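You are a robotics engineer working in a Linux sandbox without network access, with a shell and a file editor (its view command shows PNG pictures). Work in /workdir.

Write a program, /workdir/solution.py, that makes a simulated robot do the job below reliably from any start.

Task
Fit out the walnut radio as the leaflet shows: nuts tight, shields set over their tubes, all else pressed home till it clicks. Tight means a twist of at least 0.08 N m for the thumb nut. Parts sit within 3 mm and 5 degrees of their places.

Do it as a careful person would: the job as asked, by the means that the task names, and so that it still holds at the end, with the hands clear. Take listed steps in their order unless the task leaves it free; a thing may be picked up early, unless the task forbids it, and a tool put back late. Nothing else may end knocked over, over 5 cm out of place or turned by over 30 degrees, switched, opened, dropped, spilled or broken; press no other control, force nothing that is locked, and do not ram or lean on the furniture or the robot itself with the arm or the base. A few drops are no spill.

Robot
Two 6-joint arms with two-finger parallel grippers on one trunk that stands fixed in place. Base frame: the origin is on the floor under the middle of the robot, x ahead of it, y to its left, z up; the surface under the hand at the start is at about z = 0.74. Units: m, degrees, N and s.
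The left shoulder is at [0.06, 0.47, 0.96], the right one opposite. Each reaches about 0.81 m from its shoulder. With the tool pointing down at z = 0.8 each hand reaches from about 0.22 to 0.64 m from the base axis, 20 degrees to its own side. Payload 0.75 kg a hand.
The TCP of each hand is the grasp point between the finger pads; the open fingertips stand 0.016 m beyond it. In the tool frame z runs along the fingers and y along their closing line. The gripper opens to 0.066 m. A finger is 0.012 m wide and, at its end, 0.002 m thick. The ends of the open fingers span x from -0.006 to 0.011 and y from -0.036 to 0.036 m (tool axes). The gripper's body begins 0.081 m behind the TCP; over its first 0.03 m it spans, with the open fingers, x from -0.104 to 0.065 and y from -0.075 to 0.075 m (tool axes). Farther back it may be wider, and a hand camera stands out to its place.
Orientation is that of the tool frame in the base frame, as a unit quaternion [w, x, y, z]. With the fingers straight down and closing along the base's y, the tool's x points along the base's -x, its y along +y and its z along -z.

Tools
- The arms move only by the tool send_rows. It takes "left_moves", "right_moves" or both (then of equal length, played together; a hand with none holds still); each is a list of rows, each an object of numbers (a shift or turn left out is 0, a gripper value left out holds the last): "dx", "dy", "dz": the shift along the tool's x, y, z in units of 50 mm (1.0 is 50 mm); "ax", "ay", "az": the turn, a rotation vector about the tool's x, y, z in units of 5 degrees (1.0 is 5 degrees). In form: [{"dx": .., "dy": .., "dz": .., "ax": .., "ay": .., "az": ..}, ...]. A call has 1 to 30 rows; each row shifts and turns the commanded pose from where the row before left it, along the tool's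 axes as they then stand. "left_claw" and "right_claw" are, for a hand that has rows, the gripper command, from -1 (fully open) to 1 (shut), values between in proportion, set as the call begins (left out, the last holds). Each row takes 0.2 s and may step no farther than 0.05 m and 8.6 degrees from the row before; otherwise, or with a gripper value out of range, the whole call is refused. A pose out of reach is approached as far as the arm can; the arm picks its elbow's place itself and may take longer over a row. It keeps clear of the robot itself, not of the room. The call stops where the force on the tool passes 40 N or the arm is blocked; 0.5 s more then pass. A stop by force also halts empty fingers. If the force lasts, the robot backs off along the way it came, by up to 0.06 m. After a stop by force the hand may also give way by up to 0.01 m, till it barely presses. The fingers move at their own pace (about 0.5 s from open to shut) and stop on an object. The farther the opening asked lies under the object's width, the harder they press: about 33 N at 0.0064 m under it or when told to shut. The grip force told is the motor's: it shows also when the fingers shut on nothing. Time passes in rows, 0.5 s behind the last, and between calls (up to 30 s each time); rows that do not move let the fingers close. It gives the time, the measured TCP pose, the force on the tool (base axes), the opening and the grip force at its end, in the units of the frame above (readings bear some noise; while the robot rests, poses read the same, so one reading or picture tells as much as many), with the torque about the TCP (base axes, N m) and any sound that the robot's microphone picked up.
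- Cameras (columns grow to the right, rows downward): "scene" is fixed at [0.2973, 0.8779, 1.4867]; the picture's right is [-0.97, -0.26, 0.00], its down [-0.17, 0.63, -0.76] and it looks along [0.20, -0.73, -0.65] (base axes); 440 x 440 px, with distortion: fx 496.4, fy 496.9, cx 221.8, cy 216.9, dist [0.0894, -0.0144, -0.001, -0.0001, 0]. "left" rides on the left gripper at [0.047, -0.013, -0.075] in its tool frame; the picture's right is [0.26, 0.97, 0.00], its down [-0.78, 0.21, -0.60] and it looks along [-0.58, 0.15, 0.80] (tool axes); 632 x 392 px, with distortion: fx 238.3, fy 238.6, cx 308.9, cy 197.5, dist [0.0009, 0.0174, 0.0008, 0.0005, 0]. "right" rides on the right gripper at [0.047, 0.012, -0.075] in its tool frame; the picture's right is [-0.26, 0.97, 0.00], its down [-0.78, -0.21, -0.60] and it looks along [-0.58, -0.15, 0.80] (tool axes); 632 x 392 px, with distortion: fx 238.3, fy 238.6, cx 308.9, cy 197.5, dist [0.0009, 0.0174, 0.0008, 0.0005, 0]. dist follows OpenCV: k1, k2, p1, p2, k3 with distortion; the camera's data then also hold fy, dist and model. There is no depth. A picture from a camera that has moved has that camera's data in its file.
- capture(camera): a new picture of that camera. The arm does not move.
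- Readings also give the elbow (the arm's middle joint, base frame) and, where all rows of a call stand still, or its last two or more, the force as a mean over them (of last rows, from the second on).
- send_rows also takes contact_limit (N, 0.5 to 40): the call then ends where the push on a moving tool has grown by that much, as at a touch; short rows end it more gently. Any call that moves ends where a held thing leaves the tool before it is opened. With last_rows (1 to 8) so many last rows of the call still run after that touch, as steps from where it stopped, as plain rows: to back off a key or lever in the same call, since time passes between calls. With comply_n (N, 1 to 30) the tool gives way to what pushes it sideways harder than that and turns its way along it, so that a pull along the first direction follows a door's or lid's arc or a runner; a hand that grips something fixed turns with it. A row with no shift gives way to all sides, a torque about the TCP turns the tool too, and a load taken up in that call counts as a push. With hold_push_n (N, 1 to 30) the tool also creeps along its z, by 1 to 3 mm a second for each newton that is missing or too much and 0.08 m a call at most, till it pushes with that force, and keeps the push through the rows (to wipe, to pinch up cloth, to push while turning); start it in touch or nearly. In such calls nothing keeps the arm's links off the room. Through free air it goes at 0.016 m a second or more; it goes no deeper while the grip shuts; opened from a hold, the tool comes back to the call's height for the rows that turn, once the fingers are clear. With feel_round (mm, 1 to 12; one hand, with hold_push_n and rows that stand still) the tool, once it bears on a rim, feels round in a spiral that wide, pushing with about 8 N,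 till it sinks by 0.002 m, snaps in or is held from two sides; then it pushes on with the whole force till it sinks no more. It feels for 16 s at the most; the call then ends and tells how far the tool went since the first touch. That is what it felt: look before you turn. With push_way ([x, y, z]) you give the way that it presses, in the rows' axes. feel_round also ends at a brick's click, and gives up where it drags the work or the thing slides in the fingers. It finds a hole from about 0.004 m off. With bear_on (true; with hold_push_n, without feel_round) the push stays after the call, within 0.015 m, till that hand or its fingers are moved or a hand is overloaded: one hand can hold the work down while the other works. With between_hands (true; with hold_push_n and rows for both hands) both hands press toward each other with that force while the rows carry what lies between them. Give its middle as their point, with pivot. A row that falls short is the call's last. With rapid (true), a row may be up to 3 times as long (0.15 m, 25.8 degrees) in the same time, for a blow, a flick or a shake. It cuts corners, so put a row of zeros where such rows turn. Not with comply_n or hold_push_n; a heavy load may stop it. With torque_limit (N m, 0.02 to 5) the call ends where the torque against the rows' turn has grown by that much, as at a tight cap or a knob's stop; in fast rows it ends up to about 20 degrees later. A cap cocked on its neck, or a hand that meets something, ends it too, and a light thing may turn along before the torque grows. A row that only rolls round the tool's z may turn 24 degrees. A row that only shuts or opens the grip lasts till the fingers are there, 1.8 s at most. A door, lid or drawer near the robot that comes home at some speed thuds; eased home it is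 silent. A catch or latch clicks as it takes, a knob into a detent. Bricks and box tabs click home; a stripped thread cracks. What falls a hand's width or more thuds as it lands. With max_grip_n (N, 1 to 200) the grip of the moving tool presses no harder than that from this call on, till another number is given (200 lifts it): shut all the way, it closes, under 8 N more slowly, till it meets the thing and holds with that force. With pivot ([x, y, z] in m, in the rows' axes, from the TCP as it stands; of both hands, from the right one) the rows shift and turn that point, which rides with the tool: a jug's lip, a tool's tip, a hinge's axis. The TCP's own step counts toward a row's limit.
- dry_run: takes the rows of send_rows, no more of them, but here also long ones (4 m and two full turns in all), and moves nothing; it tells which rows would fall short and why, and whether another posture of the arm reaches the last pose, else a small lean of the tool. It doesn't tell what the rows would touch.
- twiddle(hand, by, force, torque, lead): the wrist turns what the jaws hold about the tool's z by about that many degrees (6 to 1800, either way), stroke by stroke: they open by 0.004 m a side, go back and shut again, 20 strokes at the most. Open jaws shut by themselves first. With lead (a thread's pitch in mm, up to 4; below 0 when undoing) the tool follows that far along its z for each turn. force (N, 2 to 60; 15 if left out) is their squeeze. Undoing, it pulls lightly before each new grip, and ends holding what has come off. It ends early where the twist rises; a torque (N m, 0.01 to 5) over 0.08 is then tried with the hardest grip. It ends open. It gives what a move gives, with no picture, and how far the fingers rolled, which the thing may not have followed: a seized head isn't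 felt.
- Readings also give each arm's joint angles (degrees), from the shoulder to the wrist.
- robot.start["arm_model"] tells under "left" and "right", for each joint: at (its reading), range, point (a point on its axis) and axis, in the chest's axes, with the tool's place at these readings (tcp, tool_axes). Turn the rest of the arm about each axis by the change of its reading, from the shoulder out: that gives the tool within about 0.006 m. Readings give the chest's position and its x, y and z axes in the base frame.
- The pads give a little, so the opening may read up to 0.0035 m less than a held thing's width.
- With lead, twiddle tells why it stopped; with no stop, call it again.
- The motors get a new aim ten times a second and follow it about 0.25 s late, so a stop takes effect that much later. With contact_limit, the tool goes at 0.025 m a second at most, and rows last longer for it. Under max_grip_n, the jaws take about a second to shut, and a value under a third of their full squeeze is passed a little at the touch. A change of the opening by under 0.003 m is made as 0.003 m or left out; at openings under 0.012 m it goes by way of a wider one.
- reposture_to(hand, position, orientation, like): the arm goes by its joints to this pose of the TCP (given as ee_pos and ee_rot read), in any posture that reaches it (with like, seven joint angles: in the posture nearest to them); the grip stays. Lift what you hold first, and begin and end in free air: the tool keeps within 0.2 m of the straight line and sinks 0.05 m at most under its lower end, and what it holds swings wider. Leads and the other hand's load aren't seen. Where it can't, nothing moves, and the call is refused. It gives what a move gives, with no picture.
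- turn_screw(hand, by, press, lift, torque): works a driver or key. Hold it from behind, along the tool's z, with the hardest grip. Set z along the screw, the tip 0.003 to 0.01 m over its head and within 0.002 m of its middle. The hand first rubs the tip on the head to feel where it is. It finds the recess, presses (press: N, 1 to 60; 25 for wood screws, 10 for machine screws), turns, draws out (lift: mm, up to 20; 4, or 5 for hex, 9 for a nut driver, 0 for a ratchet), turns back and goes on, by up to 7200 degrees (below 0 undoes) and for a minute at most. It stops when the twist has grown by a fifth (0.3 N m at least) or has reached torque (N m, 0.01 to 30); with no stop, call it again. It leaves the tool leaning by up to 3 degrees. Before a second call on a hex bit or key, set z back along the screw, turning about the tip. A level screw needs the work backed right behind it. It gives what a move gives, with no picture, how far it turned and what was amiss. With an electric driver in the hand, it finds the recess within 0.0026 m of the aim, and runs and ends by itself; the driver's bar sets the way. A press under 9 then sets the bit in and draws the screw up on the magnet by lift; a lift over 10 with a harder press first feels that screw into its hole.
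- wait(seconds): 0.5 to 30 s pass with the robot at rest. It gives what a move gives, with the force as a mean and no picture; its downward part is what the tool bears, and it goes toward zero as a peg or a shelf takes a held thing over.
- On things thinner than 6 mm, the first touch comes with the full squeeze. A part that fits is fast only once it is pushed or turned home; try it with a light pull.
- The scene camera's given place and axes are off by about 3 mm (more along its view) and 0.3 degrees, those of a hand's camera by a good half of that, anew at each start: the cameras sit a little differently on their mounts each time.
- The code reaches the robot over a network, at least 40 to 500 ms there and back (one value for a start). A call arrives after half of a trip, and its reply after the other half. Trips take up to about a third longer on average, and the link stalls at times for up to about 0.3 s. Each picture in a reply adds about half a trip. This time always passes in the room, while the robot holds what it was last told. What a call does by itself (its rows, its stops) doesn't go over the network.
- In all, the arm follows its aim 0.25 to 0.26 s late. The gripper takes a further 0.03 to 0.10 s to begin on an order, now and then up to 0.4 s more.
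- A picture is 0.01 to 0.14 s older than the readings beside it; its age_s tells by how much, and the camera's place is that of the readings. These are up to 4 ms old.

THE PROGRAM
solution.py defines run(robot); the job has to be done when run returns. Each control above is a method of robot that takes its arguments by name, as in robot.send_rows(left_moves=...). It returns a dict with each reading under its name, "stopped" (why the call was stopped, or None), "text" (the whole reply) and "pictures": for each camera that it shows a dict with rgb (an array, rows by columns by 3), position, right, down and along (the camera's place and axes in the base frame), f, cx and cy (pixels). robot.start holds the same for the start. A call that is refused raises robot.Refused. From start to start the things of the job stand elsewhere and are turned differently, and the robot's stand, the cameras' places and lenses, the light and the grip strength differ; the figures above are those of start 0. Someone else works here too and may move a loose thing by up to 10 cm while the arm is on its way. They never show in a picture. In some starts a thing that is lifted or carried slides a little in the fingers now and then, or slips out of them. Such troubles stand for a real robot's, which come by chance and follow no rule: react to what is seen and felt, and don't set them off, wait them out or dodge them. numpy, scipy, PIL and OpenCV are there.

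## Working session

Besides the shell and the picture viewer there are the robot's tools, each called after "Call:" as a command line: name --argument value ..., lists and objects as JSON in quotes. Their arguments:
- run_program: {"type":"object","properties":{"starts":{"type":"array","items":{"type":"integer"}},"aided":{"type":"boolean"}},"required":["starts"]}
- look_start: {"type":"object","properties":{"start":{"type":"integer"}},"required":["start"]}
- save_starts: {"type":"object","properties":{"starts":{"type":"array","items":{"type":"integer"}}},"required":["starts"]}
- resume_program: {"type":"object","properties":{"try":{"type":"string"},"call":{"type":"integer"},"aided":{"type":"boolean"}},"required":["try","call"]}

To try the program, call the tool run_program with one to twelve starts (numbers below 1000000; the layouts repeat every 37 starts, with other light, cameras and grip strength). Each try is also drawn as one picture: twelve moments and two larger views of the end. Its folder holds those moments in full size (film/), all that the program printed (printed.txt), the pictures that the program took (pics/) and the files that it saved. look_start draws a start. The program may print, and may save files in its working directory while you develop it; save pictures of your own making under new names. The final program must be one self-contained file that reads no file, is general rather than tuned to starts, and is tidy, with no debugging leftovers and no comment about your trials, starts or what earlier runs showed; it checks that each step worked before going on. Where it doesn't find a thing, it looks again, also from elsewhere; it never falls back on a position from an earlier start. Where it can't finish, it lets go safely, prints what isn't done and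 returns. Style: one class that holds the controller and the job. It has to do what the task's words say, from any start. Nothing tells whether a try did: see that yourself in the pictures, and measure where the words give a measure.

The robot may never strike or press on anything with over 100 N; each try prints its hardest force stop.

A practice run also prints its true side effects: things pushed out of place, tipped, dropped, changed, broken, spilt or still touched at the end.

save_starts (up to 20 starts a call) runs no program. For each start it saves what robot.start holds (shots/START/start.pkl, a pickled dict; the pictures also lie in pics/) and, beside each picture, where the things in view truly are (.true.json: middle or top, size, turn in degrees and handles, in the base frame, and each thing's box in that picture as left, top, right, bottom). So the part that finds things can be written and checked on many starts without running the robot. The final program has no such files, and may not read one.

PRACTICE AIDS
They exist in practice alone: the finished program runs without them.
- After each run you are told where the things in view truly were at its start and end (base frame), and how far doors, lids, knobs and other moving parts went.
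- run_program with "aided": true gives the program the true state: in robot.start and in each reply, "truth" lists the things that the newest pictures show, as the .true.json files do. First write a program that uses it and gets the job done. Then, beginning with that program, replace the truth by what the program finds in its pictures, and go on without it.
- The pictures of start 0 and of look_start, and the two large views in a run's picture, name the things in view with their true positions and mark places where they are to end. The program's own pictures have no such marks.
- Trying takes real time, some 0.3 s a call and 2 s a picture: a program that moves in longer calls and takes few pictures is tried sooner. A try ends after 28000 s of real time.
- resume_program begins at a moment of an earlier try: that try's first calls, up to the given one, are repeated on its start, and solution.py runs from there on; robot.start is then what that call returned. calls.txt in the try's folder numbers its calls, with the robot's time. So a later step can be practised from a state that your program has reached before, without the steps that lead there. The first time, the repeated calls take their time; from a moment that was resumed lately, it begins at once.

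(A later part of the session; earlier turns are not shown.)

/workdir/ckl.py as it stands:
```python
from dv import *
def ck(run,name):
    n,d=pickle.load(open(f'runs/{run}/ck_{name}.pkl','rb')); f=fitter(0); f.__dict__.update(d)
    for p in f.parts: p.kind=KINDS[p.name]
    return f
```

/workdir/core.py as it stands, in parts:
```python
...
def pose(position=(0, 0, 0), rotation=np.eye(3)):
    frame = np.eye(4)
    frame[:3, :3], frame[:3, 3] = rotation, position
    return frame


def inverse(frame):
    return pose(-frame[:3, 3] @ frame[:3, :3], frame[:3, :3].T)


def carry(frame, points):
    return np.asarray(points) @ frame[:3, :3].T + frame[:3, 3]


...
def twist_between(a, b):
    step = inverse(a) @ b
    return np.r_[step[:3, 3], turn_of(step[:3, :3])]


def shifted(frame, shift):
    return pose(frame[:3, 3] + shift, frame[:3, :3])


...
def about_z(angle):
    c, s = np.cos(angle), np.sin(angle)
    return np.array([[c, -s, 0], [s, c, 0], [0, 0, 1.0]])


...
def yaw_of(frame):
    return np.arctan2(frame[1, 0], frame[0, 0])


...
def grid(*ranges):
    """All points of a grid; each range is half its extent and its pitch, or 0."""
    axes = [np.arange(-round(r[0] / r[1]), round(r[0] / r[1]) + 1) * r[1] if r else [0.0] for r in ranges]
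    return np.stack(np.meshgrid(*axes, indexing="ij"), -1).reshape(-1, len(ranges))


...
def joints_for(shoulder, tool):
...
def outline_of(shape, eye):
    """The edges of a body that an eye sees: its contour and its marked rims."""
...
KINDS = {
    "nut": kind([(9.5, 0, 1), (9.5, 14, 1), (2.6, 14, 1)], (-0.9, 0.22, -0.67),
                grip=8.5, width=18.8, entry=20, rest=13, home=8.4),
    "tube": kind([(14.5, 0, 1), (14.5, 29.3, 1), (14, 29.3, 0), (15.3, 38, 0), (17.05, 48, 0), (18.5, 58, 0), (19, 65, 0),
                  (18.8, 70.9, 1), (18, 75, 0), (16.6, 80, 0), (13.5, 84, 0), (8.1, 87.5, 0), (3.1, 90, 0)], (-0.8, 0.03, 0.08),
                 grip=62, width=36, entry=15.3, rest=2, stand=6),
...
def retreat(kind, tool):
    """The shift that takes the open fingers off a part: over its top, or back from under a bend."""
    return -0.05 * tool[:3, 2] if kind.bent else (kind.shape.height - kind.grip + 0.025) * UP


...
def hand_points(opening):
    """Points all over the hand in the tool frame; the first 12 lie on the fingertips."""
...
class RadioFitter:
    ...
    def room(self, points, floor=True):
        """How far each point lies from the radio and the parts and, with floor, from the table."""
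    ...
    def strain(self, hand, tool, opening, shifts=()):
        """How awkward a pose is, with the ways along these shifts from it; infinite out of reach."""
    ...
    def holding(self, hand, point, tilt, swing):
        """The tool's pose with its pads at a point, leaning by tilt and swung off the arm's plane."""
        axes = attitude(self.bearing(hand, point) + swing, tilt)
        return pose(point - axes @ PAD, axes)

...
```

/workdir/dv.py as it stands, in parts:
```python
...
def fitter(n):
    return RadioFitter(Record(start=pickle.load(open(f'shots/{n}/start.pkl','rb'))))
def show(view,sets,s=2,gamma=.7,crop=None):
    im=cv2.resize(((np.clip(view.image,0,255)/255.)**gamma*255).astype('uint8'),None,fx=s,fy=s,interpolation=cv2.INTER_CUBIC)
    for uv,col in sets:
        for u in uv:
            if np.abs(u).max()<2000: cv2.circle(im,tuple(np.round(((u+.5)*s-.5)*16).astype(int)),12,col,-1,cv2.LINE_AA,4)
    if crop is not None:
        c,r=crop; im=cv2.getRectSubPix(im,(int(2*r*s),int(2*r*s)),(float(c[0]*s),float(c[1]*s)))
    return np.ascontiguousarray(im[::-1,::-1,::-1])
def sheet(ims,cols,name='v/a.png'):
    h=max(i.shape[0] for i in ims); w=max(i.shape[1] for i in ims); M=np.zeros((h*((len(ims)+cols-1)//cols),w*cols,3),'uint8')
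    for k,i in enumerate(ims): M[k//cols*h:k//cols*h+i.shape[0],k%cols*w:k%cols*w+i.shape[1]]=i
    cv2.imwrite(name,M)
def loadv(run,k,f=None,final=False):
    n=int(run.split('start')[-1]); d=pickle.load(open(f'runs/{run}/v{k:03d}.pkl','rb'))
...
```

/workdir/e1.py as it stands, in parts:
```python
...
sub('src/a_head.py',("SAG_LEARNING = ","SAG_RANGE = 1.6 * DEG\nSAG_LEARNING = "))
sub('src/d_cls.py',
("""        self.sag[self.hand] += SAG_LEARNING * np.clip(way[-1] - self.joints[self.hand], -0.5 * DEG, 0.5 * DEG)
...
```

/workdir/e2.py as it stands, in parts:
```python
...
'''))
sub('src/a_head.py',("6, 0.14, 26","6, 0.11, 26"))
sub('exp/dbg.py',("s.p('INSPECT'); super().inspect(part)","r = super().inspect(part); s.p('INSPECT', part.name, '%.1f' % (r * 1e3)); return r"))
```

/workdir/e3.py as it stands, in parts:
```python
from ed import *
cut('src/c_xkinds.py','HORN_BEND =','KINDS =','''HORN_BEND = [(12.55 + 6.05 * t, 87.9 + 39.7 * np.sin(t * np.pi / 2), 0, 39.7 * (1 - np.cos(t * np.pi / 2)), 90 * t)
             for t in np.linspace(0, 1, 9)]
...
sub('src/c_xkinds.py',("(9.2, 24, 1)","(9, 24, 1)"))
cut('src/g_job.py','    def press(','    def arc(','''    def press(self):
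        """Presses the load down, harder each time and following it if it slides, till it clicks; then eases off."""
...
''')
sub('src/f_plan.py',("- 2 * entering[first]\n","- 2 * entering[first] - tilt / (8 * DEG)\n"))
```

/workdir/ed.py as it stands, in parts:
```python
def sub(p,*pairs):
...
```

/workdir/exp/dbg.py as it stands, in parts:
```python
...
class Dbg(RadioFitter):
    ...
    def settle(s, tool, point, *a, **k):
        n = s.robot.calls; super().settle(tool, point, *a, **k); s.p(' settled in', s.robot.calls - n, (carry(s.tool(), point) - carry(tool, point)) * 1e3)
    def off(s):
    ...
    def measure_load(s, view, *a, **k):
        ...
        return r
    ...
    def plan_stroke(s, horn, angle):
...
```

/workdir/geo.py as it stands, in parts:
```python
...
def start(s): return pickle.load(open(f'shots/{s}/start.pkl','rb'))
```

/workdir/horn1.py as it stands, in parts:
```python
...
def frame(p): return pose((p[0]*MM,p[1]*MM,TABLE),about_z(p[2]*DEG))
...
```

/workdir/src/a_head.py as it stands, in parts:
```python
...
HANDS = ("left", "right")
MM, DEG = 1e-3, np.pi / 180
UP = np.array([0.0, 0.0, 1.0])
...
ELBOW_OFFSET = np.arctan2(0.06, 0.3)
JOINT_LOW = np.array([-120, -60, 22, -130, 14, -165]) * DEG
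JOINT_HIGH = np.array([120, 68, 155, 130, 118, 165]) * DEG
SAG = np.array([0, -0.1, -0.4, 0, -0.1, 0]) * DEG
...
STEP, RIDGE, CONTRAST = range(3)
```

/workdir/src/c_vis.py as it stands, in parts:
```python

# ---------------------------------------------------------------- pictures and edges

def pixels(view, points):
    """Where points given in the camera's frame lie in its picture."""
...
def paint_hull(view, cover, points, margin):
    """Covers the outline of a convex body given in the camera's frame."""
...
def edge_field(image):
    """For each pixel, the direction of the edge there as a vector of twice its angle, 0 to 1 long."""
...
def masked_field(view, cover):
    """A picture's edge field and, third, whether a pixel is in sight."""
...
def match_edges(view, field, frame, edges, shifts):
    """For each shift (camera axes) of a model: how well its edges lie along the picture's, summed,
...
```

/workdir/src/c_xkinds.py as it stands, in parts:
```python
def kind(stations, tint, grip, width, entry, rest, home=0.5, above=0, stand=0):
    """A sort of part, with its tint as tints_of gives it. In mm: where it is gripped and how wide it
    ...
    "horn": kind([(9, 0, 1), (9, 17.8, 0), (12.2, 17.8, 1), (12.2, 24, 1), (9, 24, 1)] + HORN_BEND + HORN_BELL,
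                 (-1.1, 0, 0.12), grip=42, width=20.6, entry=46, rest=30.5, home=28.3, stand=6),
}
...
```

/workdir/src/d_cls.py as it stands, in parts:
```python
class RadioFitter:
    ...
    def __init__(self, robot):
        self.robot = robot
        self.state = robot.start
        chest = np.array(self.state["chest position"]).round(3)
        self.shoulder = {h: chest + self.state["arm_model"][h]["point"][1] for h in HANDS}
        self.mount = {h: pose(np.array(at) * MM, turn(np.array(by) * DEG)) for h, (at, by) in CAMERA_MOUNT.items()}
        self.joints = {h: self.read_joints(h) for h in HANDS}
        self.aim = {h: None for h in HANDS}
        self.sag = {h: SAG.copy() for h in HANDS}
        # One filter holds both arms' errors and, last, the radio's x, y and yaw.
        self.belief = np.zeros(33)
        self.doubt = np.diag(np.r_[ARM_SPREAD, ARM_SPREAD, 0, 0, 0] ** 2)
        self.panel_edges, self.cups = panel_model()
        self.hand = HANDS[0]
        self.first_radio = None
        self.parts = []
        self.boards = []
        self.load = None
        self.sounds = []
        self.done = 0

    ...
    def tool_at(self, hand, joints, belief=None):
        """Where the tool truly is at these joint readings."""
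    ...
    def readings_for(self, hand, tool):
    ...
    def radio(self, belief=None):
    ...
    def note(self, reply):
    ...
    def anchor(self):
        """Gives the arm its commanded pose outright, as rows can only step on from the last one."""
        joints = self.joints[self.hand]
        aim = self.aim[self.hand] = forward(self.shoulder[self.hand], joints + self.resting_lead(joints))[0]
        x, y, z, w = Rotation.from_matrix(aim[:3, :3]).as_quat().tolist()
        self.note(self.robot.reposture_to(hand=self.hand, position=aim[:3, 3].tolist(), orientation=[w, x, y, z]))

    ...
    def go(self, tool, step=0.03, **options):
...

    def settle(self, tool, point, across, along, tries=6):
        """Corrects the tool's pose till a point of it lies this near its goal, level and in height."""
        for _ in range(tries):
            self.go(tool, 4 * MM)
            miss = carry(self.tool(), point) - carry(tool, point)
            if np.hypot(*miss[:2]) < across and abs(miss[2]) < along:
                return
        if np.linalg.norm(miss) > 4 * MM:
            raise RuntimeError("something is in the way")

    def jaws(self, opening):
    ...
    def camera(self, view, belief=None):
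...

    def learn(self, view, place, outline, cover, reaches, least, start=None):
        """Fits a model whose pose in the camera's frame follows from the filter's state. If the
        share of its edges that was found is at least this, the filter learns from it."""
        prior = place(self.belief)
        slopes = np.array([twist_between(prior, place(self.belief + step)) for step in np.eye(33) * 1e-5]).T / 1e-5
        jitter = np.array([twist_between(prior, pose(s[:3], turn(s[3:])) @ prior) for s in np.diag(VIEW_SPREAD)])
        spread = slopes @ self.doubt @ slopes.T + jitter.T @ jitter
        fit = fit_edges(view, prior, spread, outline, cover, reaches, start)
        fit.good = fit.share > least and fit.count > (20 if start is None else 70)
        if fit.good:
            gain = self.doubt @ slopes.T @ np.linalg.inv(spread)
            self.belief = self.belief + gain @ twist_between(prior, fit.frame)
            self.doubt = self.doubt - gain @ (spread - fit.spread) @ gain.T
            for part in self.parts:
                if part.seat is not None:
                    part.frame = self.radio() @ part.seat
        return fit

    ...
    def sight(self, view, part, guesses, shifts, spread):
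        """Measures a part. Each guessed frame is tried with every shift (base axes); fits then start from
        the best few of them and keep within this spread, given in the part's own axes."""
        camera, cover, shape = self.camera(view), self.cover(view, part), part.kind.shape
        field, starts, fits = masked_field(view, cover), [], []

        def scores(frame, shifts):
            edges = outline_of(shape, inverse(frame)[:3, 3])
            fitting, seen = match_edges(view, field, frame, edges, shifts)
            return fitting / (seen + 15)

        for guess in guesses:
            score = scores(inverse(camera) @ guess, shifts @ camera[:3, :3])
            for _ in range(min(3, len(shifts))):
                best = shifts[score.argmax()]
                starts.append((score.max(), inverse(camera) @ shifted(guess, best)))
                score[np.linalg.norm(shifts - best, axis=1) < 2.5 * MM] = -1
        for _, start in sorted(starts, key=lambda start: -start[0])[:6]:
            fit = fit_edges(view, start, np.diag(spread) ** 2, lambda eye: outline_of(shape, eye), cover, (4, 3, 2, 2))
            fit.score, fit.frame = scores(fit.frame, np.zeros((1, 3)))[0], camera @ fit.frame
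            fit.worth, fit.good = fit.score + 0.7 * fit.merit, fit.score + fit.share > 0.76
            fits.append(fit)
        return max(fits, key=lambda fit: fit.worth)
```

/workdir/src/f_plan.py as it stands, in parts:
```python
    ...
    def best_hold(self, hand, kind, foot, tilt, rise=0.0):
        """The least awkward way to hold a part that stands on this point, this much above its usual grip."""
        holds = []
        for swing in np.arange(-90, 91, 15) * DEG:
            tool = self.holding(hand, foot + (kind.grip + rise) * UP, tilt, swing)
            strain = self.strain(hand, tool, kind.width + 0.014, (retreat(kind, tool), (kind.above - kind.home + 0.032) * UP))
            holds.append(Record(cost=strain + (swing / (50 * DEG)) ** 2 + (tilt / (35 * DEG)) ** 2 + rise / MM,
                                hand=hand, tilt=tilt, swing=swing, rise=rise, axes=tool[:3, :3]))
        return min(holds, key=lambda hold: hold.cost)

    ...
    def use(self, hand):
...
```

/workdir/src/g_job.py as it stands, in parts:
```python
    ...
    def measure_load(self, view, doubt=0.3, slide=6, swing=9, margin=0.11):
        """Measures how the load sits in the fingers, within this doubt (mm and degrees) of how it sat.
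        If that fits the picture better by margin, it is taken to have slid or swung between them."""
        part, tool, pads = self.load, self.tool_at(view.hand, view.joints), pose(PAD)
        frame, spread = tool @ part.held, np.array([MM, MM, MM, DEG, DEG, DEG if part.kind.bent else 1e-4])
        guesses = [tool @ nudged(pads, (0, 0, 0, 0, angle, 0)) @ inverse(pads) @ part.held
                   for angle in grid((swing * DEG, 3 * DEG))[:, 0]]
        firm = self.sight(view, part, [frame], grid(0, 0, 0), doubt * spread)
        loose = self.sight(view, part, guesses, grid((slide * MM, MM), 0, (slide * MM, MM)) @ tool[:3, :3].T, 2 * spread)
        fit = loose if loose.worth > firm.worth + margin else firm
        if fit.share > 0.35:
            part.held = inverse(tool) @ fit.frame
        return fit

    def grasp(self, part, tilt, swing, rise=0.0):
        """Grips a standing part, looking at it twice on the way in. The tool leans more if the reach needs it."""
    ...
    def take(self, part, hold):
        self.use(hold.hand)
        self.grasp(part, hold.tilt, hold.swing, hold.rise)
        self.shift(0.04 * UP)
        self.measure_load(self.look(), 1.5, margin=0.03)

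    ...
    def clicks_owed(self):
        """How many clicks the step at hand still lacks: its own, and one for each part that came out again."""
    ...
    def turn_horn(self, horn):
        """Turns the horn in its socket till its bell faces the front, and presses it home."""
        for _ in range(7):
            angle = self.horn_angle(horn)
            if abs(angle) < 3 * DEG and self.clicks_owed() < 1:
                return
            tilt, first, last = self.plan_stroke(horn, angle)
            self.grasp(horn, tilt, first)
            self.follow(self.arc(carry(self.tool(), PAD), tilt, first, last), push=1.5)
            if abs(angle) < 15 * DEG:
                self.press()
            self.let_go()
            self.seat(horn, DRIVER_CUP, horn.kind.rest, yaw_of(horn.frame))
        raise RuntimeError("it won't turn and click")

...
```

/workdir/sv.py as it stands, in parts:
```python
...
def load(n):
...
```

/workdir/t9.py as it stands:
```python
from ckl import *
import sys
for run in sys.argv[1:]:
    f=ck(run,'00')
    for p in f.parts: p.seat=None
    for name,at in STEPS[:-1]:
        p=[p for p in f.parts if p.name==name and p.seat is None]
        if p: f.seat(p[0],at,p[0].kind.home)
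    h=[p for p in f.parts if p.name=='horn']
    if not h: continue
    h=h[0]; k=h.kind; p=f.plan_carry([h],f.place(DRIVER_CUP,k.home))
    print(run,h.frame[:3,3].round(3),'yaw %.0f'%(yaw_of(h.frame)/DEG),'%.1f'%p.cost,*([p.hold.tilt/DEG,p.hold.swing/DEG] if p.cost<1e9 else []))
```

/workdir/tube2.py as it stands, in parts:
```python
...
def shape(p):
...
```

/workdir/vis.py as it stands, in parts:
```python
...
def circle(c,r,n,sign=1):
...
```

View /workdir/v/a.png

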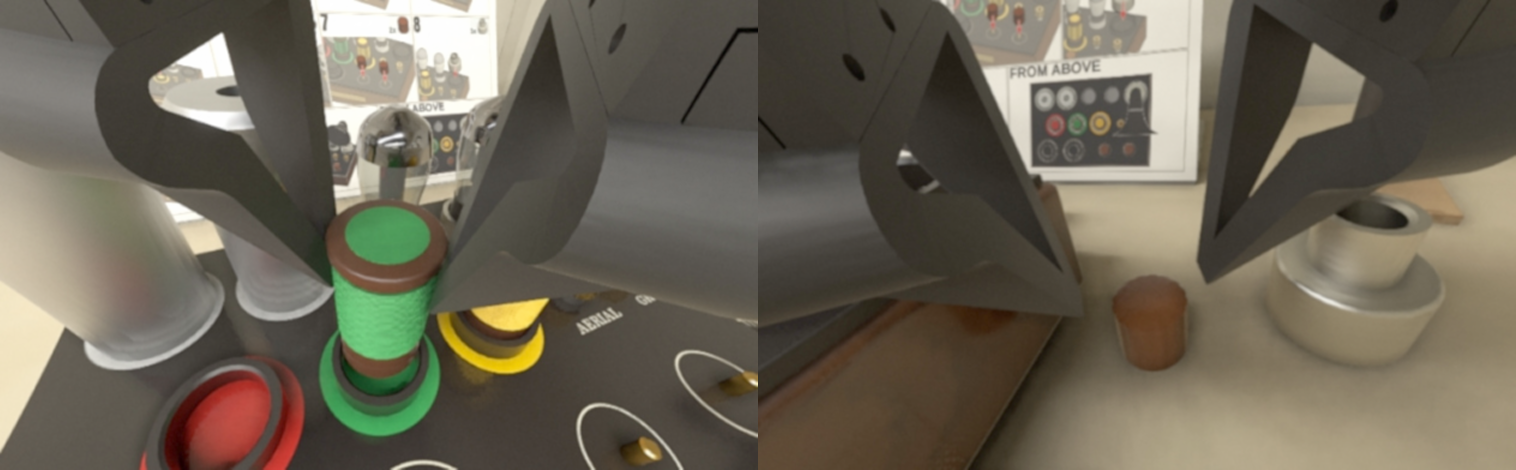

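```bash
cd /workdir; for r in runs/033* runs/034*; do echo -n "${r:5} "; grep -h "settled in" $r/log.txt | awk '{printf "%s", $4}'; echo; done; grep -h "settled in 6" runs/03[34]*/log.txt | cut -c19- | tr '\n' ' '; cat > t14.py <<'E'
from ckl import *
np.set_printoptions(precision=2,suppress=True)
for run in ('034_start5','034_start7','034_start15','034_start3'):
    for c in ('04','09','14'):
        f=ck(run,c); print(run,c,{h:(f.sag[h]-SAG)/DEG for h in HANDS})
E
python3 t14.py; python3 t9.py 034_start15 034_start3 034_start5
```

```text
033_start0 3616231122161333232216161313222611261111
033_start14 141213114151326361316131634131122412211
033_start2 1411111216121111161112141212112111111321611135
033_start7 1211161632412
034_start15 16411124113216143311261221654621111114
034_start3 1641111624161362212313141116131622465641165
034_start5 16224625221316136611611121245251111211
034_start7 2211141312514161211111213316321261161221
 [-0.3  2.8 -1.3]  [-0.7 -0.5 -0.2]  [-0.6 -0.4  1.1]  [-0.1 -0.9  0.1]  [-0.5 -0.4 -1.4]  [ 0.9 -0.   1. ]  [ 0.9 -0.5  1.5]  [-0.2 -1.5  0.3]  [ 0.8 -0.5 -0.3]  [ 0.2  0.9 -1.5]  [ 0.8 -0.  -0.8]  [-0.1  1.  -1.5]  [ 0.3  0.9 -3.2]  [-0.7  0.2 -0.4]  [-0.1  0.3  1.1]  [-0.6  0.1  0.4]  [0.9 0.3 0.5]  [ 0.8  1.2 -1. ]  [0.2 0.3 0.4]  [ 0.2 -0.7 -0.1]  [0.2 0.  0.6]  [-1.2  0.4 -3. ]  [-1.5  1.6  0.6]  [-1.5 -0.3 -2.1]  [-0.2  0.7  0.6]  [0.4 1.5 3. ]  [-0.2 -0.  -0.7]  [-1.4 -0.4 -2. ]  [-1.3  0.5 -2.2]  [ 0.5 -0.8 -1.4]  [-0.4  0.1 -0.5]  [0.8 0.3 1.2]  [ 0.4  0.8 -0.1]  [-1.2 -0.9 -0.9]  [-1.   0.8 -2.2]  [ 0.9 -0.1 -1.4]  [-0.3  0.2 -0.1]  [ 0.7 -2.4  0.7]  [-0.5  0.3  0.1]  [-0.1  1.6  0.4] 034_start5 04 {'left': array([ 0.17, -0.84,  0.91, -0.06, -0.76,  0.21]), 'right': array([ 0.04,  0.04, -0.01, -0.02, -0.17,  0.1 ])}
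034_start5 09 {'left': array([ 0.25, -0.59,  1.22, -0.12, -1.14,  0.24]), 'right': array([ 0.04,  0.04, -0.01, -0.02, -0.17,  0.1 ])}
034_start5 14 {'left': array([-0.02,  0.09,  0.07,  0.06, -0.14, -0.05]), 'right': array([-0.22,  0.05, -0.19,  0.05,  0.08, -0.06])}
034_start7 04 {'left': array([ 0.05, -0.08,  0.12,  0.12, -0.11, -0.09]), 'right': array([-0.13,  0.28, -0.16,  0.07,  0.19,  0.03])}
034_start7 09 {'left': array([ 0.14, -0.04, -0.1 ,  0.12,  0.01,  0.04]), 'right': array([-0.13,  0.28, -0.16,  0.07,  0.19,  0.03])}
034_start7 14 {'left': array([ 0.23,  0.25, -0.08,  0.11,  0.02,  0.25]), 'right': array([-0.01, -0.11,  0.13,  0.05, -0.19,  0.16])}
034_start15 04 {'left': array([ 0.22,  0.34, -0.42,  0.13,  0.39, -0.05]), 'right': array([-0.11,  0.36, -0.36,  0.13,  0.28, -0.05])}
034_start15 09 {'left': array([ 0.15,  0.58, -0.93,  0.24,  0.41, -0.27]), 'right': array([-0.11,  0.36, -0.36,  0.13,  0.28, -0.05])}
034_start15 14 {'left': array([-0.11, -0.05,  0.27, -0.14, -0.1 ,  0.07]), 'right': array([-0.06,  0.18, -0.53,  0.05,  0.4 ,  0.02])}
034_start3 04 {'left': array([ 0.26,  0.24, -0.77,  0.1 ,  0.06,  0.04]), 'right': array([-0.11,  0.11,  0.04,  0.03,  0.03,  0.01])}
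034_start3 09 {'left': array([ 0.22,  0.26, -0.66,  0.17,  0.14, -0.04]), 'right': array([-0.11,  0.11,  0.04,  0.03,  0.03,  0.01])}
034_start3 14 {'left': array([ 0.42,  0.51, -0.33,  0.19,  0.1 ,  0.04]), 'right': array([ 0.16, -0.19,  0.38, -0.04, -0.32,  0.13])}
034_start15 [ 0.75  -0.221  0.746] yaw -98 30.8 68.0 -14.999999999999998
034_start3 [ 0.687 -0.29   0.746] yaw -106 20.2 68.0 -45.0
034_start5 [ 0.654 -0.287  0.746] yaw -76 13.4 52.0 -59.99999999999999
```

```bash
cd /workdir; cat > t15.py <<'E'
import json,glob
for n in range(20):
    T={}
    for p in glob.glob(f'shots/{n}/pics/*.true.json'):
        d=json.load(open(p)); d=d if isinstance(d,list) else d['things']
        for x in d:
            if 'horn' in x['name'] and 'driver' not in x['name']: T[x['name']]=x
    print(n,' | '.join('%s %s %s %s'%(k,x['centre'],x['size'] if n<2 else '',x['yaw']) for k,x in sorted(T.items())))
E
python3 t15.py; grep "search horn" runs/034_start15/log.txt | cut -c1-80
```

```text
0 
1 
2 
3 
4 
5 
6 
7 
8 
9 
10 
11 
12 
13 
14 
15 
16 
17 
18 
19 
  52  search horn 0.27(0.750,-0.221) 0.14(0.366,0.328) 0.13(0.450,-0.188) 0.13(0
 620  search horn 0.24(0.750,-0.224) 0.12(0.699,0.034)
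 709  search horn 0.25(0.750,-0.221)
 858  search horn 0.26(0.750,-0.221)
 886  search horn 0.23(0.750,-0.221) 0.12(0.702,0.034) 0.12(0.588,-0.122)
 916  search horn 0.24(0.750,-0.221)
 944  search horn 0.27(0.750,-0.221)
```

```bash
cd /workdir; cat > t16.py <<'E'
from ckl import *
np.set_printoptions(precision=0,suppress=True)
f=ck('034_start15','16'); h=[p for p in f.parts if p.name=='horn'][0]; k=h.kind; print(h.frame[:3,3]*1e3,yaw_of(h.frame)/DEG)
for rise in (-10,-5,0,8):
  for t in (52,60,68,76):
    out=[]
    for sw in range(-40,11,5):
        T=f.holding('right',h.frame[:3,3]+(k.grip+rise*MM)*UP,t*DEG,sw*DEG); S=(retreat(k,T),.05*UP)
        poses=[T]+[shifted(T,a*s) for s in S for a in (.5,1)]; Q=np.array([f.readings_for('right',p) for p in poses])/DEG
        lim=np.r_[(Q<JOINT_LOW/DEG).any(0)|(Q>JOINT_HIGH/DEG).any(0)]
        c=f.strain('right',T,k.width+.014,S); g=np.min([f.room(carry(p,hand_points(.035)))[12:] for p in poses])
        out.append('%7s'%('q%s'%''.join(str(i+1) for i in np.flatnonzero(lim)) if lim.any() else 'g%.0f'%(g*1e3) if c>1e9 else '%.0f/%.0f'%(c,g*1e3)))
    print('%3d %d'%(rise,t),*out)
E
python3 t16.py
```

```text
[ 750. -221.  746.] -102.00000000000001
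-10 52     q23     q23      q2      q2      q2    20/0   24/-1      q5      q5      q5    g-23
-10 60     q23      q2      q2      q2    18/2    15/2      q5     q45    q456     q45      q5
-10 68     q23      q2      q2      q2      q2    15/4      q4    q456    q456     q45      q4
-10 76     q23      q2      q2      q2      q2     q24     q46     q46     q46     q46      q4
 -5 52     q23     q23      q2      q2      q2     g-3     g-4      q5      q5      q5    g-22
 -5 60     q23      q2      q2      q2   22/-1   20/-1      q5     q45    q456     q45      q5
 -5 68     q23      q2      q2      q2    20/2    18/1      q4    q456    q456     q45      q4
 -5 76     q23      q2      q2      q2      q2     q24     q46     q46     q46     q46      q4
  0 52     q23     q23      q2      q2     g-7     g-7     g-7      q5      q5      q5    g-22
  0 60     q23      q2      q2      q2     g-4     g-5      q5     q45    q456     q45      q5
  0 68     q23      q2      q2      q2   23/-2     g-2      q4    q456    q456     q45      q4
  0 76     q23      q2      q2      q2      q2      q4     q46     q46     q46     q46      q4
  8 52     q23     q23      q2      q2    g-12    g-13    g-14      q5      q5      q5    g-23
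  8 60     q23      q2      q2     g-8     g-9    g-10      q5     q45    q456     q45      q5
  8 68     q23      q2      q2     g-5     g-6     g-7      q4    q456    q456     q45      q4
  8 76     q23      q2      q2      q2     g-3      q4     q46     q46     q46     q46      q4
```

```bash
cd /workdir; cat > t17.py <<'E'
from dv import *
ims=[]; k=KINDS['horn']
for n in range(20):
    st=pickle.load(open(f'shots/{n}/start.pkl','rb')); s=st['pictures']['scene']
    v=Record(image=cv2.GaussianBlur(s['rgb'].astype(np.float32),(0,0),.5),focal=np.array([s['f'],s['fy']]),centre=np.array([s['cx'],s['cy']]),dist=np.array(s['dist'])); v.field=edge_field(v.image)
    C=pose(s['position'],Rotation.from_matrix(np.array([s['right'],s['down'],s['along']]).T).as_matrix()); field=masked_field(v,np.zeros((440,440),np.uint8)); best=(-1,)
    sh=grid((.15,.003),(.21,.003),0)
    for yaw in range(-150,-20,8):
        F=pose((.68,-.28,.746),about_z(yaw*DEG)); e=outline_of(k.shape,carry(inverse(F),C[:3,3]))[::4]
        a,b=match_edges(v,field,inverse(C)@F,e,sh@C[:3,:3]); a=a/(b+5)
        if a.max()>best[0]: best=(a.max(),shifted(F,sh[a.argmax()]),yaw)
    F=best[1]; print(n,'%.2f'%best[0],F[:2,3].round(3),best[2],'d=%.3f'%np.hypot(F[0,3]-.06,F[1,3]+.47),end=' | ' if n%2==0 else '\n')
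    e=outline_of(k.shape,carry(inverse(F),C[:3,3]))[::6]; uv=pixels(v,carry(inverse(C)@F,e[:,:3])); ims.append(show(v,[(uv,(0,255,0))],s=2,crop=(uv.mean(0),55))[::-1,::-1])
sheet(ims,7)
E
python3 t17.py
```

```text
0 0.64 [ 0.698 -0.295] -102 d=0.662 | 1 0.72 [ 0.725 -0.211] -86 d=0.714
2 0.60 [ 0.746 -0.259] -102 d=0.718 | 3 0.53 [ 0.686 -0.295] -110 d=0.650
4 0.58 [ 0.77 -0.25] -86 d=0.743 | 5 0.55 [ 0.653 -0.292] -78 d=0.619
6 0.65 [ 0.674 -0.34 ] -110 d=0.628 | 7 0.60 [ 0.734 -0.295] -102 d=0.696
8 0.56 [ 0.752 -0.274] -62 d=0.719 | 9 0.66 [ 0.731 -0.208] -86 d=0.720
10 0.56 [ 0.704 -0.277] -94 d=0.672 | 11 0.62 [ 0.719 -0.262] -102 d=0.691
12 0.62 [ 0.728 -0.217] -86 d=0.714 | 13 0.32 [ 0.647 -0.283] -38 d=0.616
14 0.59 [ 0.653 -0.397] -54 d=0.597 | 15 0.68 [ 0.734 -0.22 ] -102 d=0.719
16 0.68 [ 0.698 -0.211] -54 d=0.689 | 17 0.48 [ 0.74 -0.25] -110 d=0.715
18 0.62 [ 0.677 -0.301] -78 d=0.640 | 19 0.61 [ 0.716 -0.292] -110 d=0.680
```

View /workdir/v/a.png

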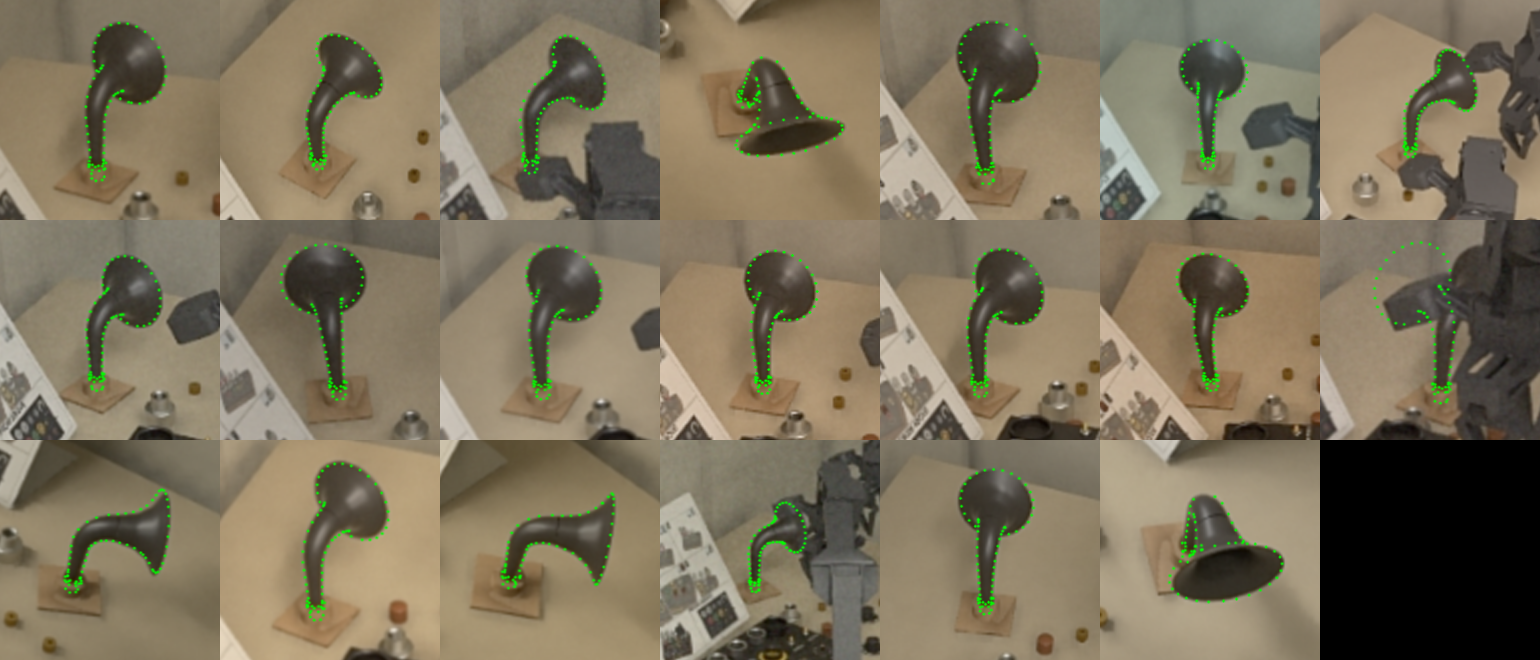

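```bash
cd /workdir; cat > t18.py <<'E'
from ckl import *
import sys
np.set_printoptions(precision=0,suppress=True)
f=ck('034_start15','16'); f.belief[:30]=0; h=[p for p in f.parts if p.name=='horn'][0]; k=h.kind; f.parts=[h]; JOINT_LOW[4]=float(sys.argv[1])*DEG
for d in (.70,.72,.735,.75):
    out=[]
    for yaw in (-112,-100,-85,-60,-35):
        h.frame=pose((.06+d*np.cos(.36),-.47+d*np.sin(.36),.746),about_z(yaw*DEG)); best=(np.inf,0,0,0,0)
        for rise,t,sw in product(eval(sys.argv[2]),range(40,69,4),range(-45,21,5)):
            T=f.holding('right',h.frame[:3,3]+(k.grip+rise*MM)*UP,t*DEG,sw*DEG); S=(retreat(k,T),.05*UP)
            c=f.strain('right',T,k.width+.014,S)
            if c<best[0]: best=(c,rise,t,sw,1e3*np.min([f.room(carry(p,hand_points(.035)))[12:] for p in [T]+[shifted(T,a*s) for s in S for a in (.5,1)]]))
        out.append('%3.0f r%3d t%2d s%3d g%2.0f'%best)
    print(d,' | '.join(out))
E
python3 t18.py 14 "(-10,0)" > o1.txt & python3 t18.py 9 "(-10,0,12)" > o2.txt; wait; cat o1.txt o2.txt
```

```text
0.7   8 r-10 t68 s-25 g 4 |   8 r-10 t68 s-25 g 5 |   7 r-10 t68 s-25 g 6 |   5 r-10 t68 s-25 g 7 |   4 r  0 t64 s-30 g 8
0.72  11 r-10 t68 s-20 g 4 |  11 r-10 t68 s-20 g 5 |  10 r-10 t68 s-20 g 6 |   8 r-10 t64 s-20 g 6 |   6 r  0 t68 s-20 g 8
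0.735  18 r-10 t64 s-20 g 3 |  15 r-10 t64 s-15 g 3 |  14 r-10 t64 s-15 g 4 |  12 r-10 t64 s-15 g 6 |   9 r  0 t64 s-15 g 6
0.75 inf r  0 t 0 s  0 g 0 | inf r  0 t 0 s  0 g 0 | inf r  0 t 0 s  0 g 0 | inf r  0 t 0 s  0 g 0 | inf r  0 t 0 s  0 g 0
0.7   8 r-10 t68 s-25 g 4 |   8 r-10 t68 s-25 g 5 |   7 r-10 t68 s-25 g 6 |   5 r 12 t64 s-35 g 7 |   4 r 12 t68 s-30 g 9
0.72  11 r-10 t68 s-20 g 4 |  11 r-10 t68 s-20 g 5 |  10 r-10 t68 s-20 g 6 |   7 r 12 t68 s-25 g 6 |   5 r 12 t64 s-25 g 8
0.735  18 r-10 t64 s-20 g 3 |  15 r-10 t64 s-15 g 3 |  14 r-10 t64 s-15 g 4 |  11 r 12 t68 s-20 g 5 |   6 r 12 t64 s-15 g 7
0.75 inf r  0 t 0 s  0 g 0 | inf r  0 t 0 s  0 g 0 | inf r  0 t 0 s  0 g 0 |  18 r 12 t68 s-15 g 3 |  11 r 12 t64 s-10 g 7
```

```bash
cd /workdir; grep -h "horn" runs/026_start4/printed.txt runs/026_start9/printed.txt 2>/dev/null | cut -c1-200 | head -4; cat > he.py <<'E'
from dv import *
import sys
np.set_printoptions(precision=1,suppress=True)
for run in sys.argv[1:]:
    f=fitter(0); out=[]; prev=None; errs={}
    for p in sorted(glob.glob(f'runs/{run}/v*.pkl')):
        d=pickle.load(open(p,'rb')); L=[x for x in d['ps'] if x[2] is not None]
        if not L: prev=None; continue
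        name,_,H=L[0]; f.belief=d['belief']; shot=d['shot']; axes=Rotation.from_matrix(np.array([shot["right"], shot["down"], shot["along"]]).T).as_matrix()
        tool=f.tool_at(d['hand'],joints_for(f.shoulder[d['hand']],pose(shot["position"], axes) @ inverse(f.mount[d['hand']])))
        if prev is not None and name!='horn':
            c=carry(prev[0]@H,(0,0,KINDS[name].shape.height/2)); T=[x for x in prev[1] if x['name'].endswith(name)]
            if T:
                T=min(T,key=lambda x:np.linalg.norm(np.array(x['centre'])-c)); e=(c[2]-T['centre'][2])*1e3; errs.setdefault(name[-4:],[]).append(e)
                if abs(e)>2.3: out.append('%s %s %.0f'%(prev[2],name[-4:],e))
        prev=(tool,d['truth'],p[-8:-4])
    print(run,' '.join('%s %.1f'%(k,np.median(v)) for k,v in errs.items()),'|','; '.join(out))
E
python3 he.py 034_start7 034_start15 034_start3 034_start5
```

```text
034_start7 nut -0.2 tube 0.0 ield 0.7 coil -0.2 dial 0.1 knob 0.7 | v071 tube -2
034_start15 nut -0.9 tube -0.4 ield 0.3 coil -0.5 dial -0.2 knob 0.2 | v175 dial 3
034_start3 nut -0.3 tube -0.2 ield -0.4 coil -0.4 dial 0.2 knob -0.1 iver 0.4 | v062 tube -11
034_start5 nut 0.1 tube 0.0 ield 0.1 coil -0.1 dial -0.3 knob -0.2 | 
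```

```bash
cd /workdir; grep -E " v0?6[0-3] tube" runs/034_start3/log.txt | cut -c1-175; grep -B12 -m1 "miss nut" runs/034_start3/log.txt | grep -E "HELD|pushed|settled" | cut -c1-175; grep -A7 -m1 "miss nut" runs/034_start3/log.txt | grep -E "HELD|pushed|settled" | cut -c1-175; awk '/STEP 16 /,0' runs/034_start3/log.txt | grep -E "TAKE|HELD|LOWER|pushed|heard|STROKE|settled" | cut -c1-165
```

```text
 284  v60 tube  w0.90 sc0.54 sh0.73 d[-3.6  2.  -1.5] lean[-0.4 -0. ]
 286  v61 tube  w0.81 sc0.48 sh0.67 d[ 0.7 -0.2  0.1] lean[-0.6  0.2]
 291  v62 tube HELD w0.59 sc0.36 sh0.50 d[-1.1  1.3 -1.4] lean[ 0.9 -1.7] | w0.67 sc0.45 sh0.45 d[-3.5  1.5 -9. ] lean[ 4.3 -1.5]
 291 ## slid v62 tube -1,9,5
 293  v63 tube HELD w0.61 sc0.41 sh0.38 d[ 0.1  0.  -0. ] lean[-0.   0.4] | w0.88 sc0.55 sh0.63 d[ 1.7 -1.9  4.5] lean[-0.2  0.6]
 293 ## slid v63 tube -3,-4,-0
  57  settled in 1 [ 0.2 -0.5  0.7]
  60  v25 nut HELD w1.26 sc0.63 sh1.00 d[ 0.1 -0.1  0.8] lean[-0.5  0.2] | w1.26 sc0.63 sh1.00 d[ 0.1 -0.1  0.8] lean[-0.6  0.3]
  62  v26 nut HELD w1.22 sc0.60 sh1.00 d[-0.  -0.1 -0. ] lean[0.3 0. ] | w1.22 sc0.60 sh1.00 d[-0.2 -0.2  0.1] lean[0.2 0.2]
  64  v27 nut HELD w1.16 sc0.58 sh0.98 d[0. 0. 0.] lean[-0.  -0.1] | w1.17 sc0.59 sh0.96 d[-0.1 -0.2  0.1] lean[-0.   0.4]
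  66  v28 nut HELD w1.18 sc0.61 sh0.96 d[-0.1 -0.   0. ] lean[ 0.1 -0.1] | w1.19 sc0.61 sh0.96 d[-0.4 -0.3  0.3] lean[0.1 0.1]
  72  settled in 6 [-1.2  0.4 -3. ]
  73  pushed 0.1 [-0.   0.1 18.6 -0.4 -0.1] F[5 5 2] T-0.01 w17.6 g33
  74  pushed 0.1 [-0.7 -0.4 19.  -0.6 -0.5] F[-1 -2  1] T-0.02 w17.6 g33
  76  v29 nut HELD w1.21 sc0.59 sh0.98 d[ 0. -0.  0.] lean[ 0.1 -0. ] | w1.21 sc0.59 sh0.98 d[-0.1 -0.1  0.1] lean[ 0.1 -0. ]
  80  settled in 4 [-0.6 -0.  -0.1]
  81  pushed 0.1 [-0.3  0.5 17.5 -0.1 -0.2] F[2 1 3] T-0.02 w17.6 g33
  82  pushed 0.1 [-0.2  0.1 13.3 -0.2 -0.4] F[-2 -1 -1] T-0.16 w17.2 g32
  83  pushed 0.3 [-0.1  0.2 13.1 -0.1 -0.2] F[-8 -7  2] T-0.16 w17.2 g33
 739 TAKE horn right [ 687. -290.  746.] cost 14.4 tilt 68 swing -45 rise 0
 748  settled in 4 [-0.7  0.5 -1.5]
 751  v194 horn HELD w1.09 sc0.68 sh0.72 d[ 2.  -1.2 -0.1] lean[-1.6 -1.5] yaw -106.6 | w1.09 sc0.67 sh0.75 d[ 2.3 -1.5 -0.2] lean[-1.8 -1.3] yaw -106.1
 754  v195 horn HELD w1.03 sc0.64 sh0.75 d[ 0.1 -0.1 -0.2] lean[0.  0.4] yaw -13.5 | w1.02 sc0.64 sh0.68 d[ 0.3  0.3 -0.3] lean[-0.2  0.1] yaw -12.8
 756  v196 horn HELD w1.02 sc0.61 sh0.77 d[-0.1 -0.1  0. ] lean[0.5 0.3] yaw -13.4 | w1.02 sc0.61 sh0.76 d[0.1 0.2 0. ] lean[0.4 0.1] yaw -12.6
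 758  v197 horn HELD w1.00 sc0.61 sh0.69 d[-0.   0.1  0. ] lean[0.3 0.4] yaw -13.1 | w1.01 sc0.64 sh0.63 d[ 0.7  1.3 -0.1] lean[-0.1 -0.4] yaw -12.0
 764  settled in 6 [-1.4 -0.4 -2. ]
 765  pushed 0.1 [ 0.4 -0.3 45.5 -0.3  0. ] F[0 0 4] T-0.08 w20.2 g33
 766  pushed 0.1 [-0.6 -0.8 44.6 -0.4 -0.2] F[-4 -1  4] T-0.19 w20.2 g33
 766 LOWER horn [0. 0.] False
 768  v198 horn HELD w0.73 sc0.46 sh0.53 d[ 0.1  0.1 -0.1] lean[0.4 0.5] yaw -13.3 | w0.98 sc0.61 sh0.71 d[1.5 2.  0.2] lean[-1.8 -2.6] yaw -12.8
 773  settled in 5 [ 0.1 -0.6  0.4]
 774  pushed 0.1 [ 0.1  0.7 43.6 -0.4  0. ] F[4 1 2] T0.17 w20.2 g33
 775  pushed 0.1 [-2.  -2.9 36.3  0.2  0.4] F[-6 -2  0] T-0.18 w20.1 g33
 775 LOWER horn [0. 0.] True
 776  pushed 0.3 [-0.  -0.4 30.8  0.1  0.2] F[-8 -4  2] T0.07 w20.1 g33
 777  v199 horn HELD w0.84 sc0.50 sh0.66 d[ 0.1 -0.4  0.3] lean[-0.4 -0.1] yaw -12.7 | w0.88 sc0.52 sh0.62 d[0.9 0.7 0.3] lean[-1.2 -1.1] yaw -14.0
 778  pushed 2 [-0.1 -0.5 30.7 -0.3 -0.1] F[-1 -2  4] T0.22 w20.1 g33
 782 STROKE 194.01704668730216 [ 50. -40.  45.]
 793  settled in 6 [-1.3  0.5 -2.2]
 795  pushed 1.5 [-1.  -3.4 32.8  0.8  0.6] F[-10  -4   0] T-0.08 w20.4 g33
 796  pushed 2 [-1.  -3.8 32.4  0.9  0.9] F[-6 -2 -1] T-0.05 w20.4 g33
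 800 STROKE 111.90999477794377 [ 50. -40.  45.]
 809  settled in 4 [-0.4  0.7  0.2]
 811  pushed 1.5 [ 1.4 -1.2 30.7 -0.4  0.5] F[-10  -5   5] T-0.11 w20.6 g33
 812  pushed 2 [ 1.5 -1.1 30.9 -0.   0.7] F[-12  -6   4] T-0.08 w20.6 g33
 816 STROKE 28.564979974456357 [50.  15.  43.6]
 822  settled in 1 [ 0.8 -0.7  0.4]
 824  pushed 1.5 [ 1.2 -0.6 31.4 -0.  -0.4] F[-14  -6   4] T-0.12 w20.6 g33
 825  pushed 2 [ 1.2 -0.5 31.6  0.1 -0.2] F[-13  -6   2] T-0.13 w20.6 g33
 829 STROKE 0.5483567845925155 [65.  35.  35.5]
 835  settled in 1 [-0.8 -0.3 -1.1]
 837  pushed 1.5 [ 0.5 -1.1 29.8 -0.1  0. ] F[-8 -4  5] T-0.12 w20.2 g33
 838  pushed 8 [ 0.7 -0.8 29.8  0.2 -0.2] F[-4 -1 12] T-0.06 w20.2 g33
 839  pushed 14 [ 0.5 -1.  29.8  0.2 -0.1] F[ 6  3 13] T0.18 w20.2 g32
 840 >> heard: snap
 840  pushed 20 [-0.1 -1.7 24.3  0.4  0.2] F[ 3  1 22] T0.07 w19.6 g33
 841  pushed 3.0 [-0.6 -1.8 23.9  1.   0.2] F[-3 -2  8] T0.07 w19.5 g33
 842  pushed 2 [-0.6 -1.8 24.   1.1  0.2] F[ 1 -2  6] T0.24 w19.5 g33
 846 STROKE 3.5485453100561752 [60.  35.  38.5]
 857  settled in 6 [ 0.5 -0.8 -1.4]
 859 >> heard: pop
 859  pushed 1.5 [-0.6 -1.3 29.1  0.3  0.1] F[-8 -3  1] T-0.18 w20.4 g33
 860  pushed 8 [-0.1 -1.1 28.9  0.4 -0.1] F[-9 -3  9] T-0.08 w20.4 g33
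 861 >> heard: snap
 861  pushed 14 [ 0.  -1.  29.1  0.2 -0.4] F[ 5  1 16] T0.17 w20.4 g33
 862  pushed 3.0 [-0.1 -0.8 29.1  0.4 -0.4] F[-1  0  4] T-0.03 w20.4 g33
 863  pushed 2 [-0.1 -0.9 29.1  0.4 -0.3] F[-3  0  3] T-0.07 w20.4 g33
 867 STROKE 3.000323370489555 [60. 35. 38.]
 877  settled in 5 [ 1.  -0.6 -1. ]
 879  pushed 1.5 [ 0.1 -0.8 29.1  0.1 -0. ] F[-9 -6  4] T-0.24 w20.4 g33
 880  pushed 8 [ 0.5 -0.7 29.   0.  -0.3] F[-4 -5 11] T0.20 w20.4 g32
 881  pushed 3.0 [ 0.4 -0.5 29.   0.  -0.4] F[-9 -6  7] T-0.22 w20.4 g33
 882  pushed 2 [ 0.2 -0.5 29.   0.1 -0.4] F[-8 -5  7] T-0.13 w20.4 g32
```

```bash
cd /workdir; cat > e4.py <<'E'
from ed import *
sub('src/a_head.py',('JOINT_HIGH = np.array([120, 68,','JOINT_HIGH = np.array([120, 69,'),('22, -130, 14, -165]','22, -130, 11, -165]'))
sub('src/c_xkinds.py',('grip=42, width=20.6','grip=33, width=19.6'))
sub('src/f_plan.py',('for swing in np.arange(-90, 91, 15) * DEG:','for swing in np.arange(-90, 91, 5 if kind.bent else 15) * DEG:'))
sub('src/d_cls.py',
('''        self.note(self.robot.reposture_to(hand=self.hand, position=aim[:3, 3].tolist(), orientation=[w, x, y, z]))''',
'''        self.note(self.robot.reposture_to(hand=self.hand, position=aim[:3, 3].tolist(), orientation=[w, x, y, z],
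                                          like=list(self.state[self.hand + "_joint angles"])))'''),
('''    def settle(self, tool, point, across, along, tries=6):
        """Corrects the tool's pose till a point of it lies this near its goal, level and in height."""
        for _ in range(tries):
            self.go(tool, 4 * MM)
            miss = carry(self.tool(), point) - carry(tool, point)
            if np.hypot(*miss[:2]) < across and abs(miss[2]) < along:
                return
        if np.linalg.norm(miss) > 4 * MM:
            raise RuntimeError("something is in the way")
''','''    def settle(self, tool, point, across, along):
        """Corrects the tool's pose till a point of it lies this near its goal, level and in height, or nearly so."""
        nearest = np.inf
        for slack in (1, 1, 1, 1.2, 1.4, 1.6, 1.8, 2):
            self.go(tool, 4 * MM)
            miss = carry(self.tool(), point) - carry(tool, point)
            if np.hypot(*miss[:2]) < slack * across and abs(miss[2]) < slack * along:
                return
            nearest = min(nearest, np.linalg.norm(miss))
            if nearest > 4 * MM and slack > 1.3:
                raise RuntimeError("something is in the way")
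'''),
('''        camera, cover, shape = self.camera(view), self.cover(view, part), part.kind.shape
''','''        camera, shape = self.camera(view), part.kind.shape
        cover = self.cover(view, part) | self.scale_rings(view, shape, guesses[len(guesses) // 2])
'''),
('''    def learn(self, view,''','''    def scale_rings(self, view, shape, frame):
        """The pixels of the rings painted round the shafts, which look like a dial's rim, but for those behind a body."""
        rings, body, to_camera = np.zeros_like(view.fingers), np.zeros_like(view.fingers), inverse(self.camera(view))
        for point in carry(to_camera @ self.radio(), self.panel_edges[self.panel_edges[:, 12] == RIDGE, :3]):
            if point[2] > 0.04:
                cv2.circle(rings, pixels(view, point).round().astype(int).tolist(), round(2.1 * MM * view.focal[0] / point[2]), 1, -1)
        paint_hull(view, body, carry(to_camera @ frame, shape.rims[::3, :3]), 2)
        return rings > body

    def learn(self, view,'''))
sub('src/g_job.py',
('fit = loose if loose.worth > firm.worth + margin else firm','fit = loose if loose.worth > max(firm.worth + margin, 0.7) else firm'),
('1.5, margin=0.03)','1.5, margin=0.05)'),
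('''        self.use(hold.hand)
        self.grasp(part, hold.tilt, hold.swing, hold.rise)''','''        self.use(hold.hand)
        self.anchor()
        self.grasp(part, hold.tilt, hold.swing, hold.rise)'''),
('''            tilt, first, last = self.plan_stroke(horn, angle)
''','''            tilt, first, last = self.plan_stroke(horn, angle + (self.clicks_owed() < 1) * np.sign(angle) * 2 * DEG)
'''))
sub('exp/dbg.py',("""        n = s.robot.calls; super().settle(tool, point, *a, **k); s.p(' settled in', s.robot.calls - n, (carry(s.tool(), point) - carry(tool, point)) * 1e3)""",
"""        n = s.robot.calls; s.misses = []; s.goal = tool, point
        try: super().settle(tool, point, *a, **k)
        finally: s.p(' settled in', s.robot.calls - n, *s.misses); s.goal = None
    goal = None
    def drive(s, way, **k):
        super().drive(way, **k)
        if s.goal: s.misses.append((carry(s.tool(), s.goal[1]) - carry(*s.goal)) * 1e3); s.p('   dq', ((s.joints[s.hand] - way[-1]) / DEG * 100).round().astype(int), ((s.sag[s.hand] - SAG) / DEG * 100).round().astype(int))
    def anchor(s):
        T = s.tool(); super().anchor(); s.p(' anchor', (s.tool() - T)[:3, 3] * 1e3, ((s.sag[s.hand] - SAG) / DEG * 100).round().astype(int))"""))
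E
python3 e4.py; ./mk.sh f1; cat > t19.py <<'E'
from dv import *
np.set_printoptions(precision=1,suppress=True)
for run,k in [('034_start15',175),('034_start15',151),('034_start5',166),('034_start3',153),('034_start7',171),('034_start7',195),('034_start3',62)]:
    f,v=loadv(run,k); p=f.load; H=p.held; r=f.measure_load(v); print(run,k,'%.2f'%r.worth,twist_between(H,p.held)*[1e3,1e3,1e3,57,57,57])
E
python3 t19.py; python3 t9.py 034_start15 034_start3 034_start5 034_start7 033_start14
```

```text
034_start15 175 0.85 [-1.1  2.2  1.2  5.5  2.8  0. ]
034_start15 151 0.87 [ 0.   0.   0.2 -0.1  0.   0. ]
034_start5 166 0.81 [-0.1  0.   0.1  0.  -0.1  0. ]
034_start3 153 0.69 [ 0.1 -0.1 -0.   0.1  0.1 -0. ]
034_start7 171 0.65 [-0.1  0.3  0.4 -0.1  0.1  0. ]
034_start7 195 1.00 [-2.  -1.9  0.8 -6.3  6.9  0. ]
034_start3 62 0.52 [-0.5  0.3 -0.   0.2 -0.4 -0. ]
034_start15 [ 0.75  -0.221  0.746] yaw -98 21.7 59.99999999999999 -14.999999999999998
034_start3 [ 0.687 -0.29   0.746] yaw -106 16.3 59.99999999999999 -50.0
034_start5 [ 0.654 -0.287  0.746] yaw -76 13.5 48.0 -59.99999999999999
034_start7 [ 0.729 -0.266  0.746] yaw -102 18.1 59.99999999999999 -29.999999999999996
033_start14 [ 0.666 -0.398  0.746] yaw -56 10.8 32.0 -59.99999999999999
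```

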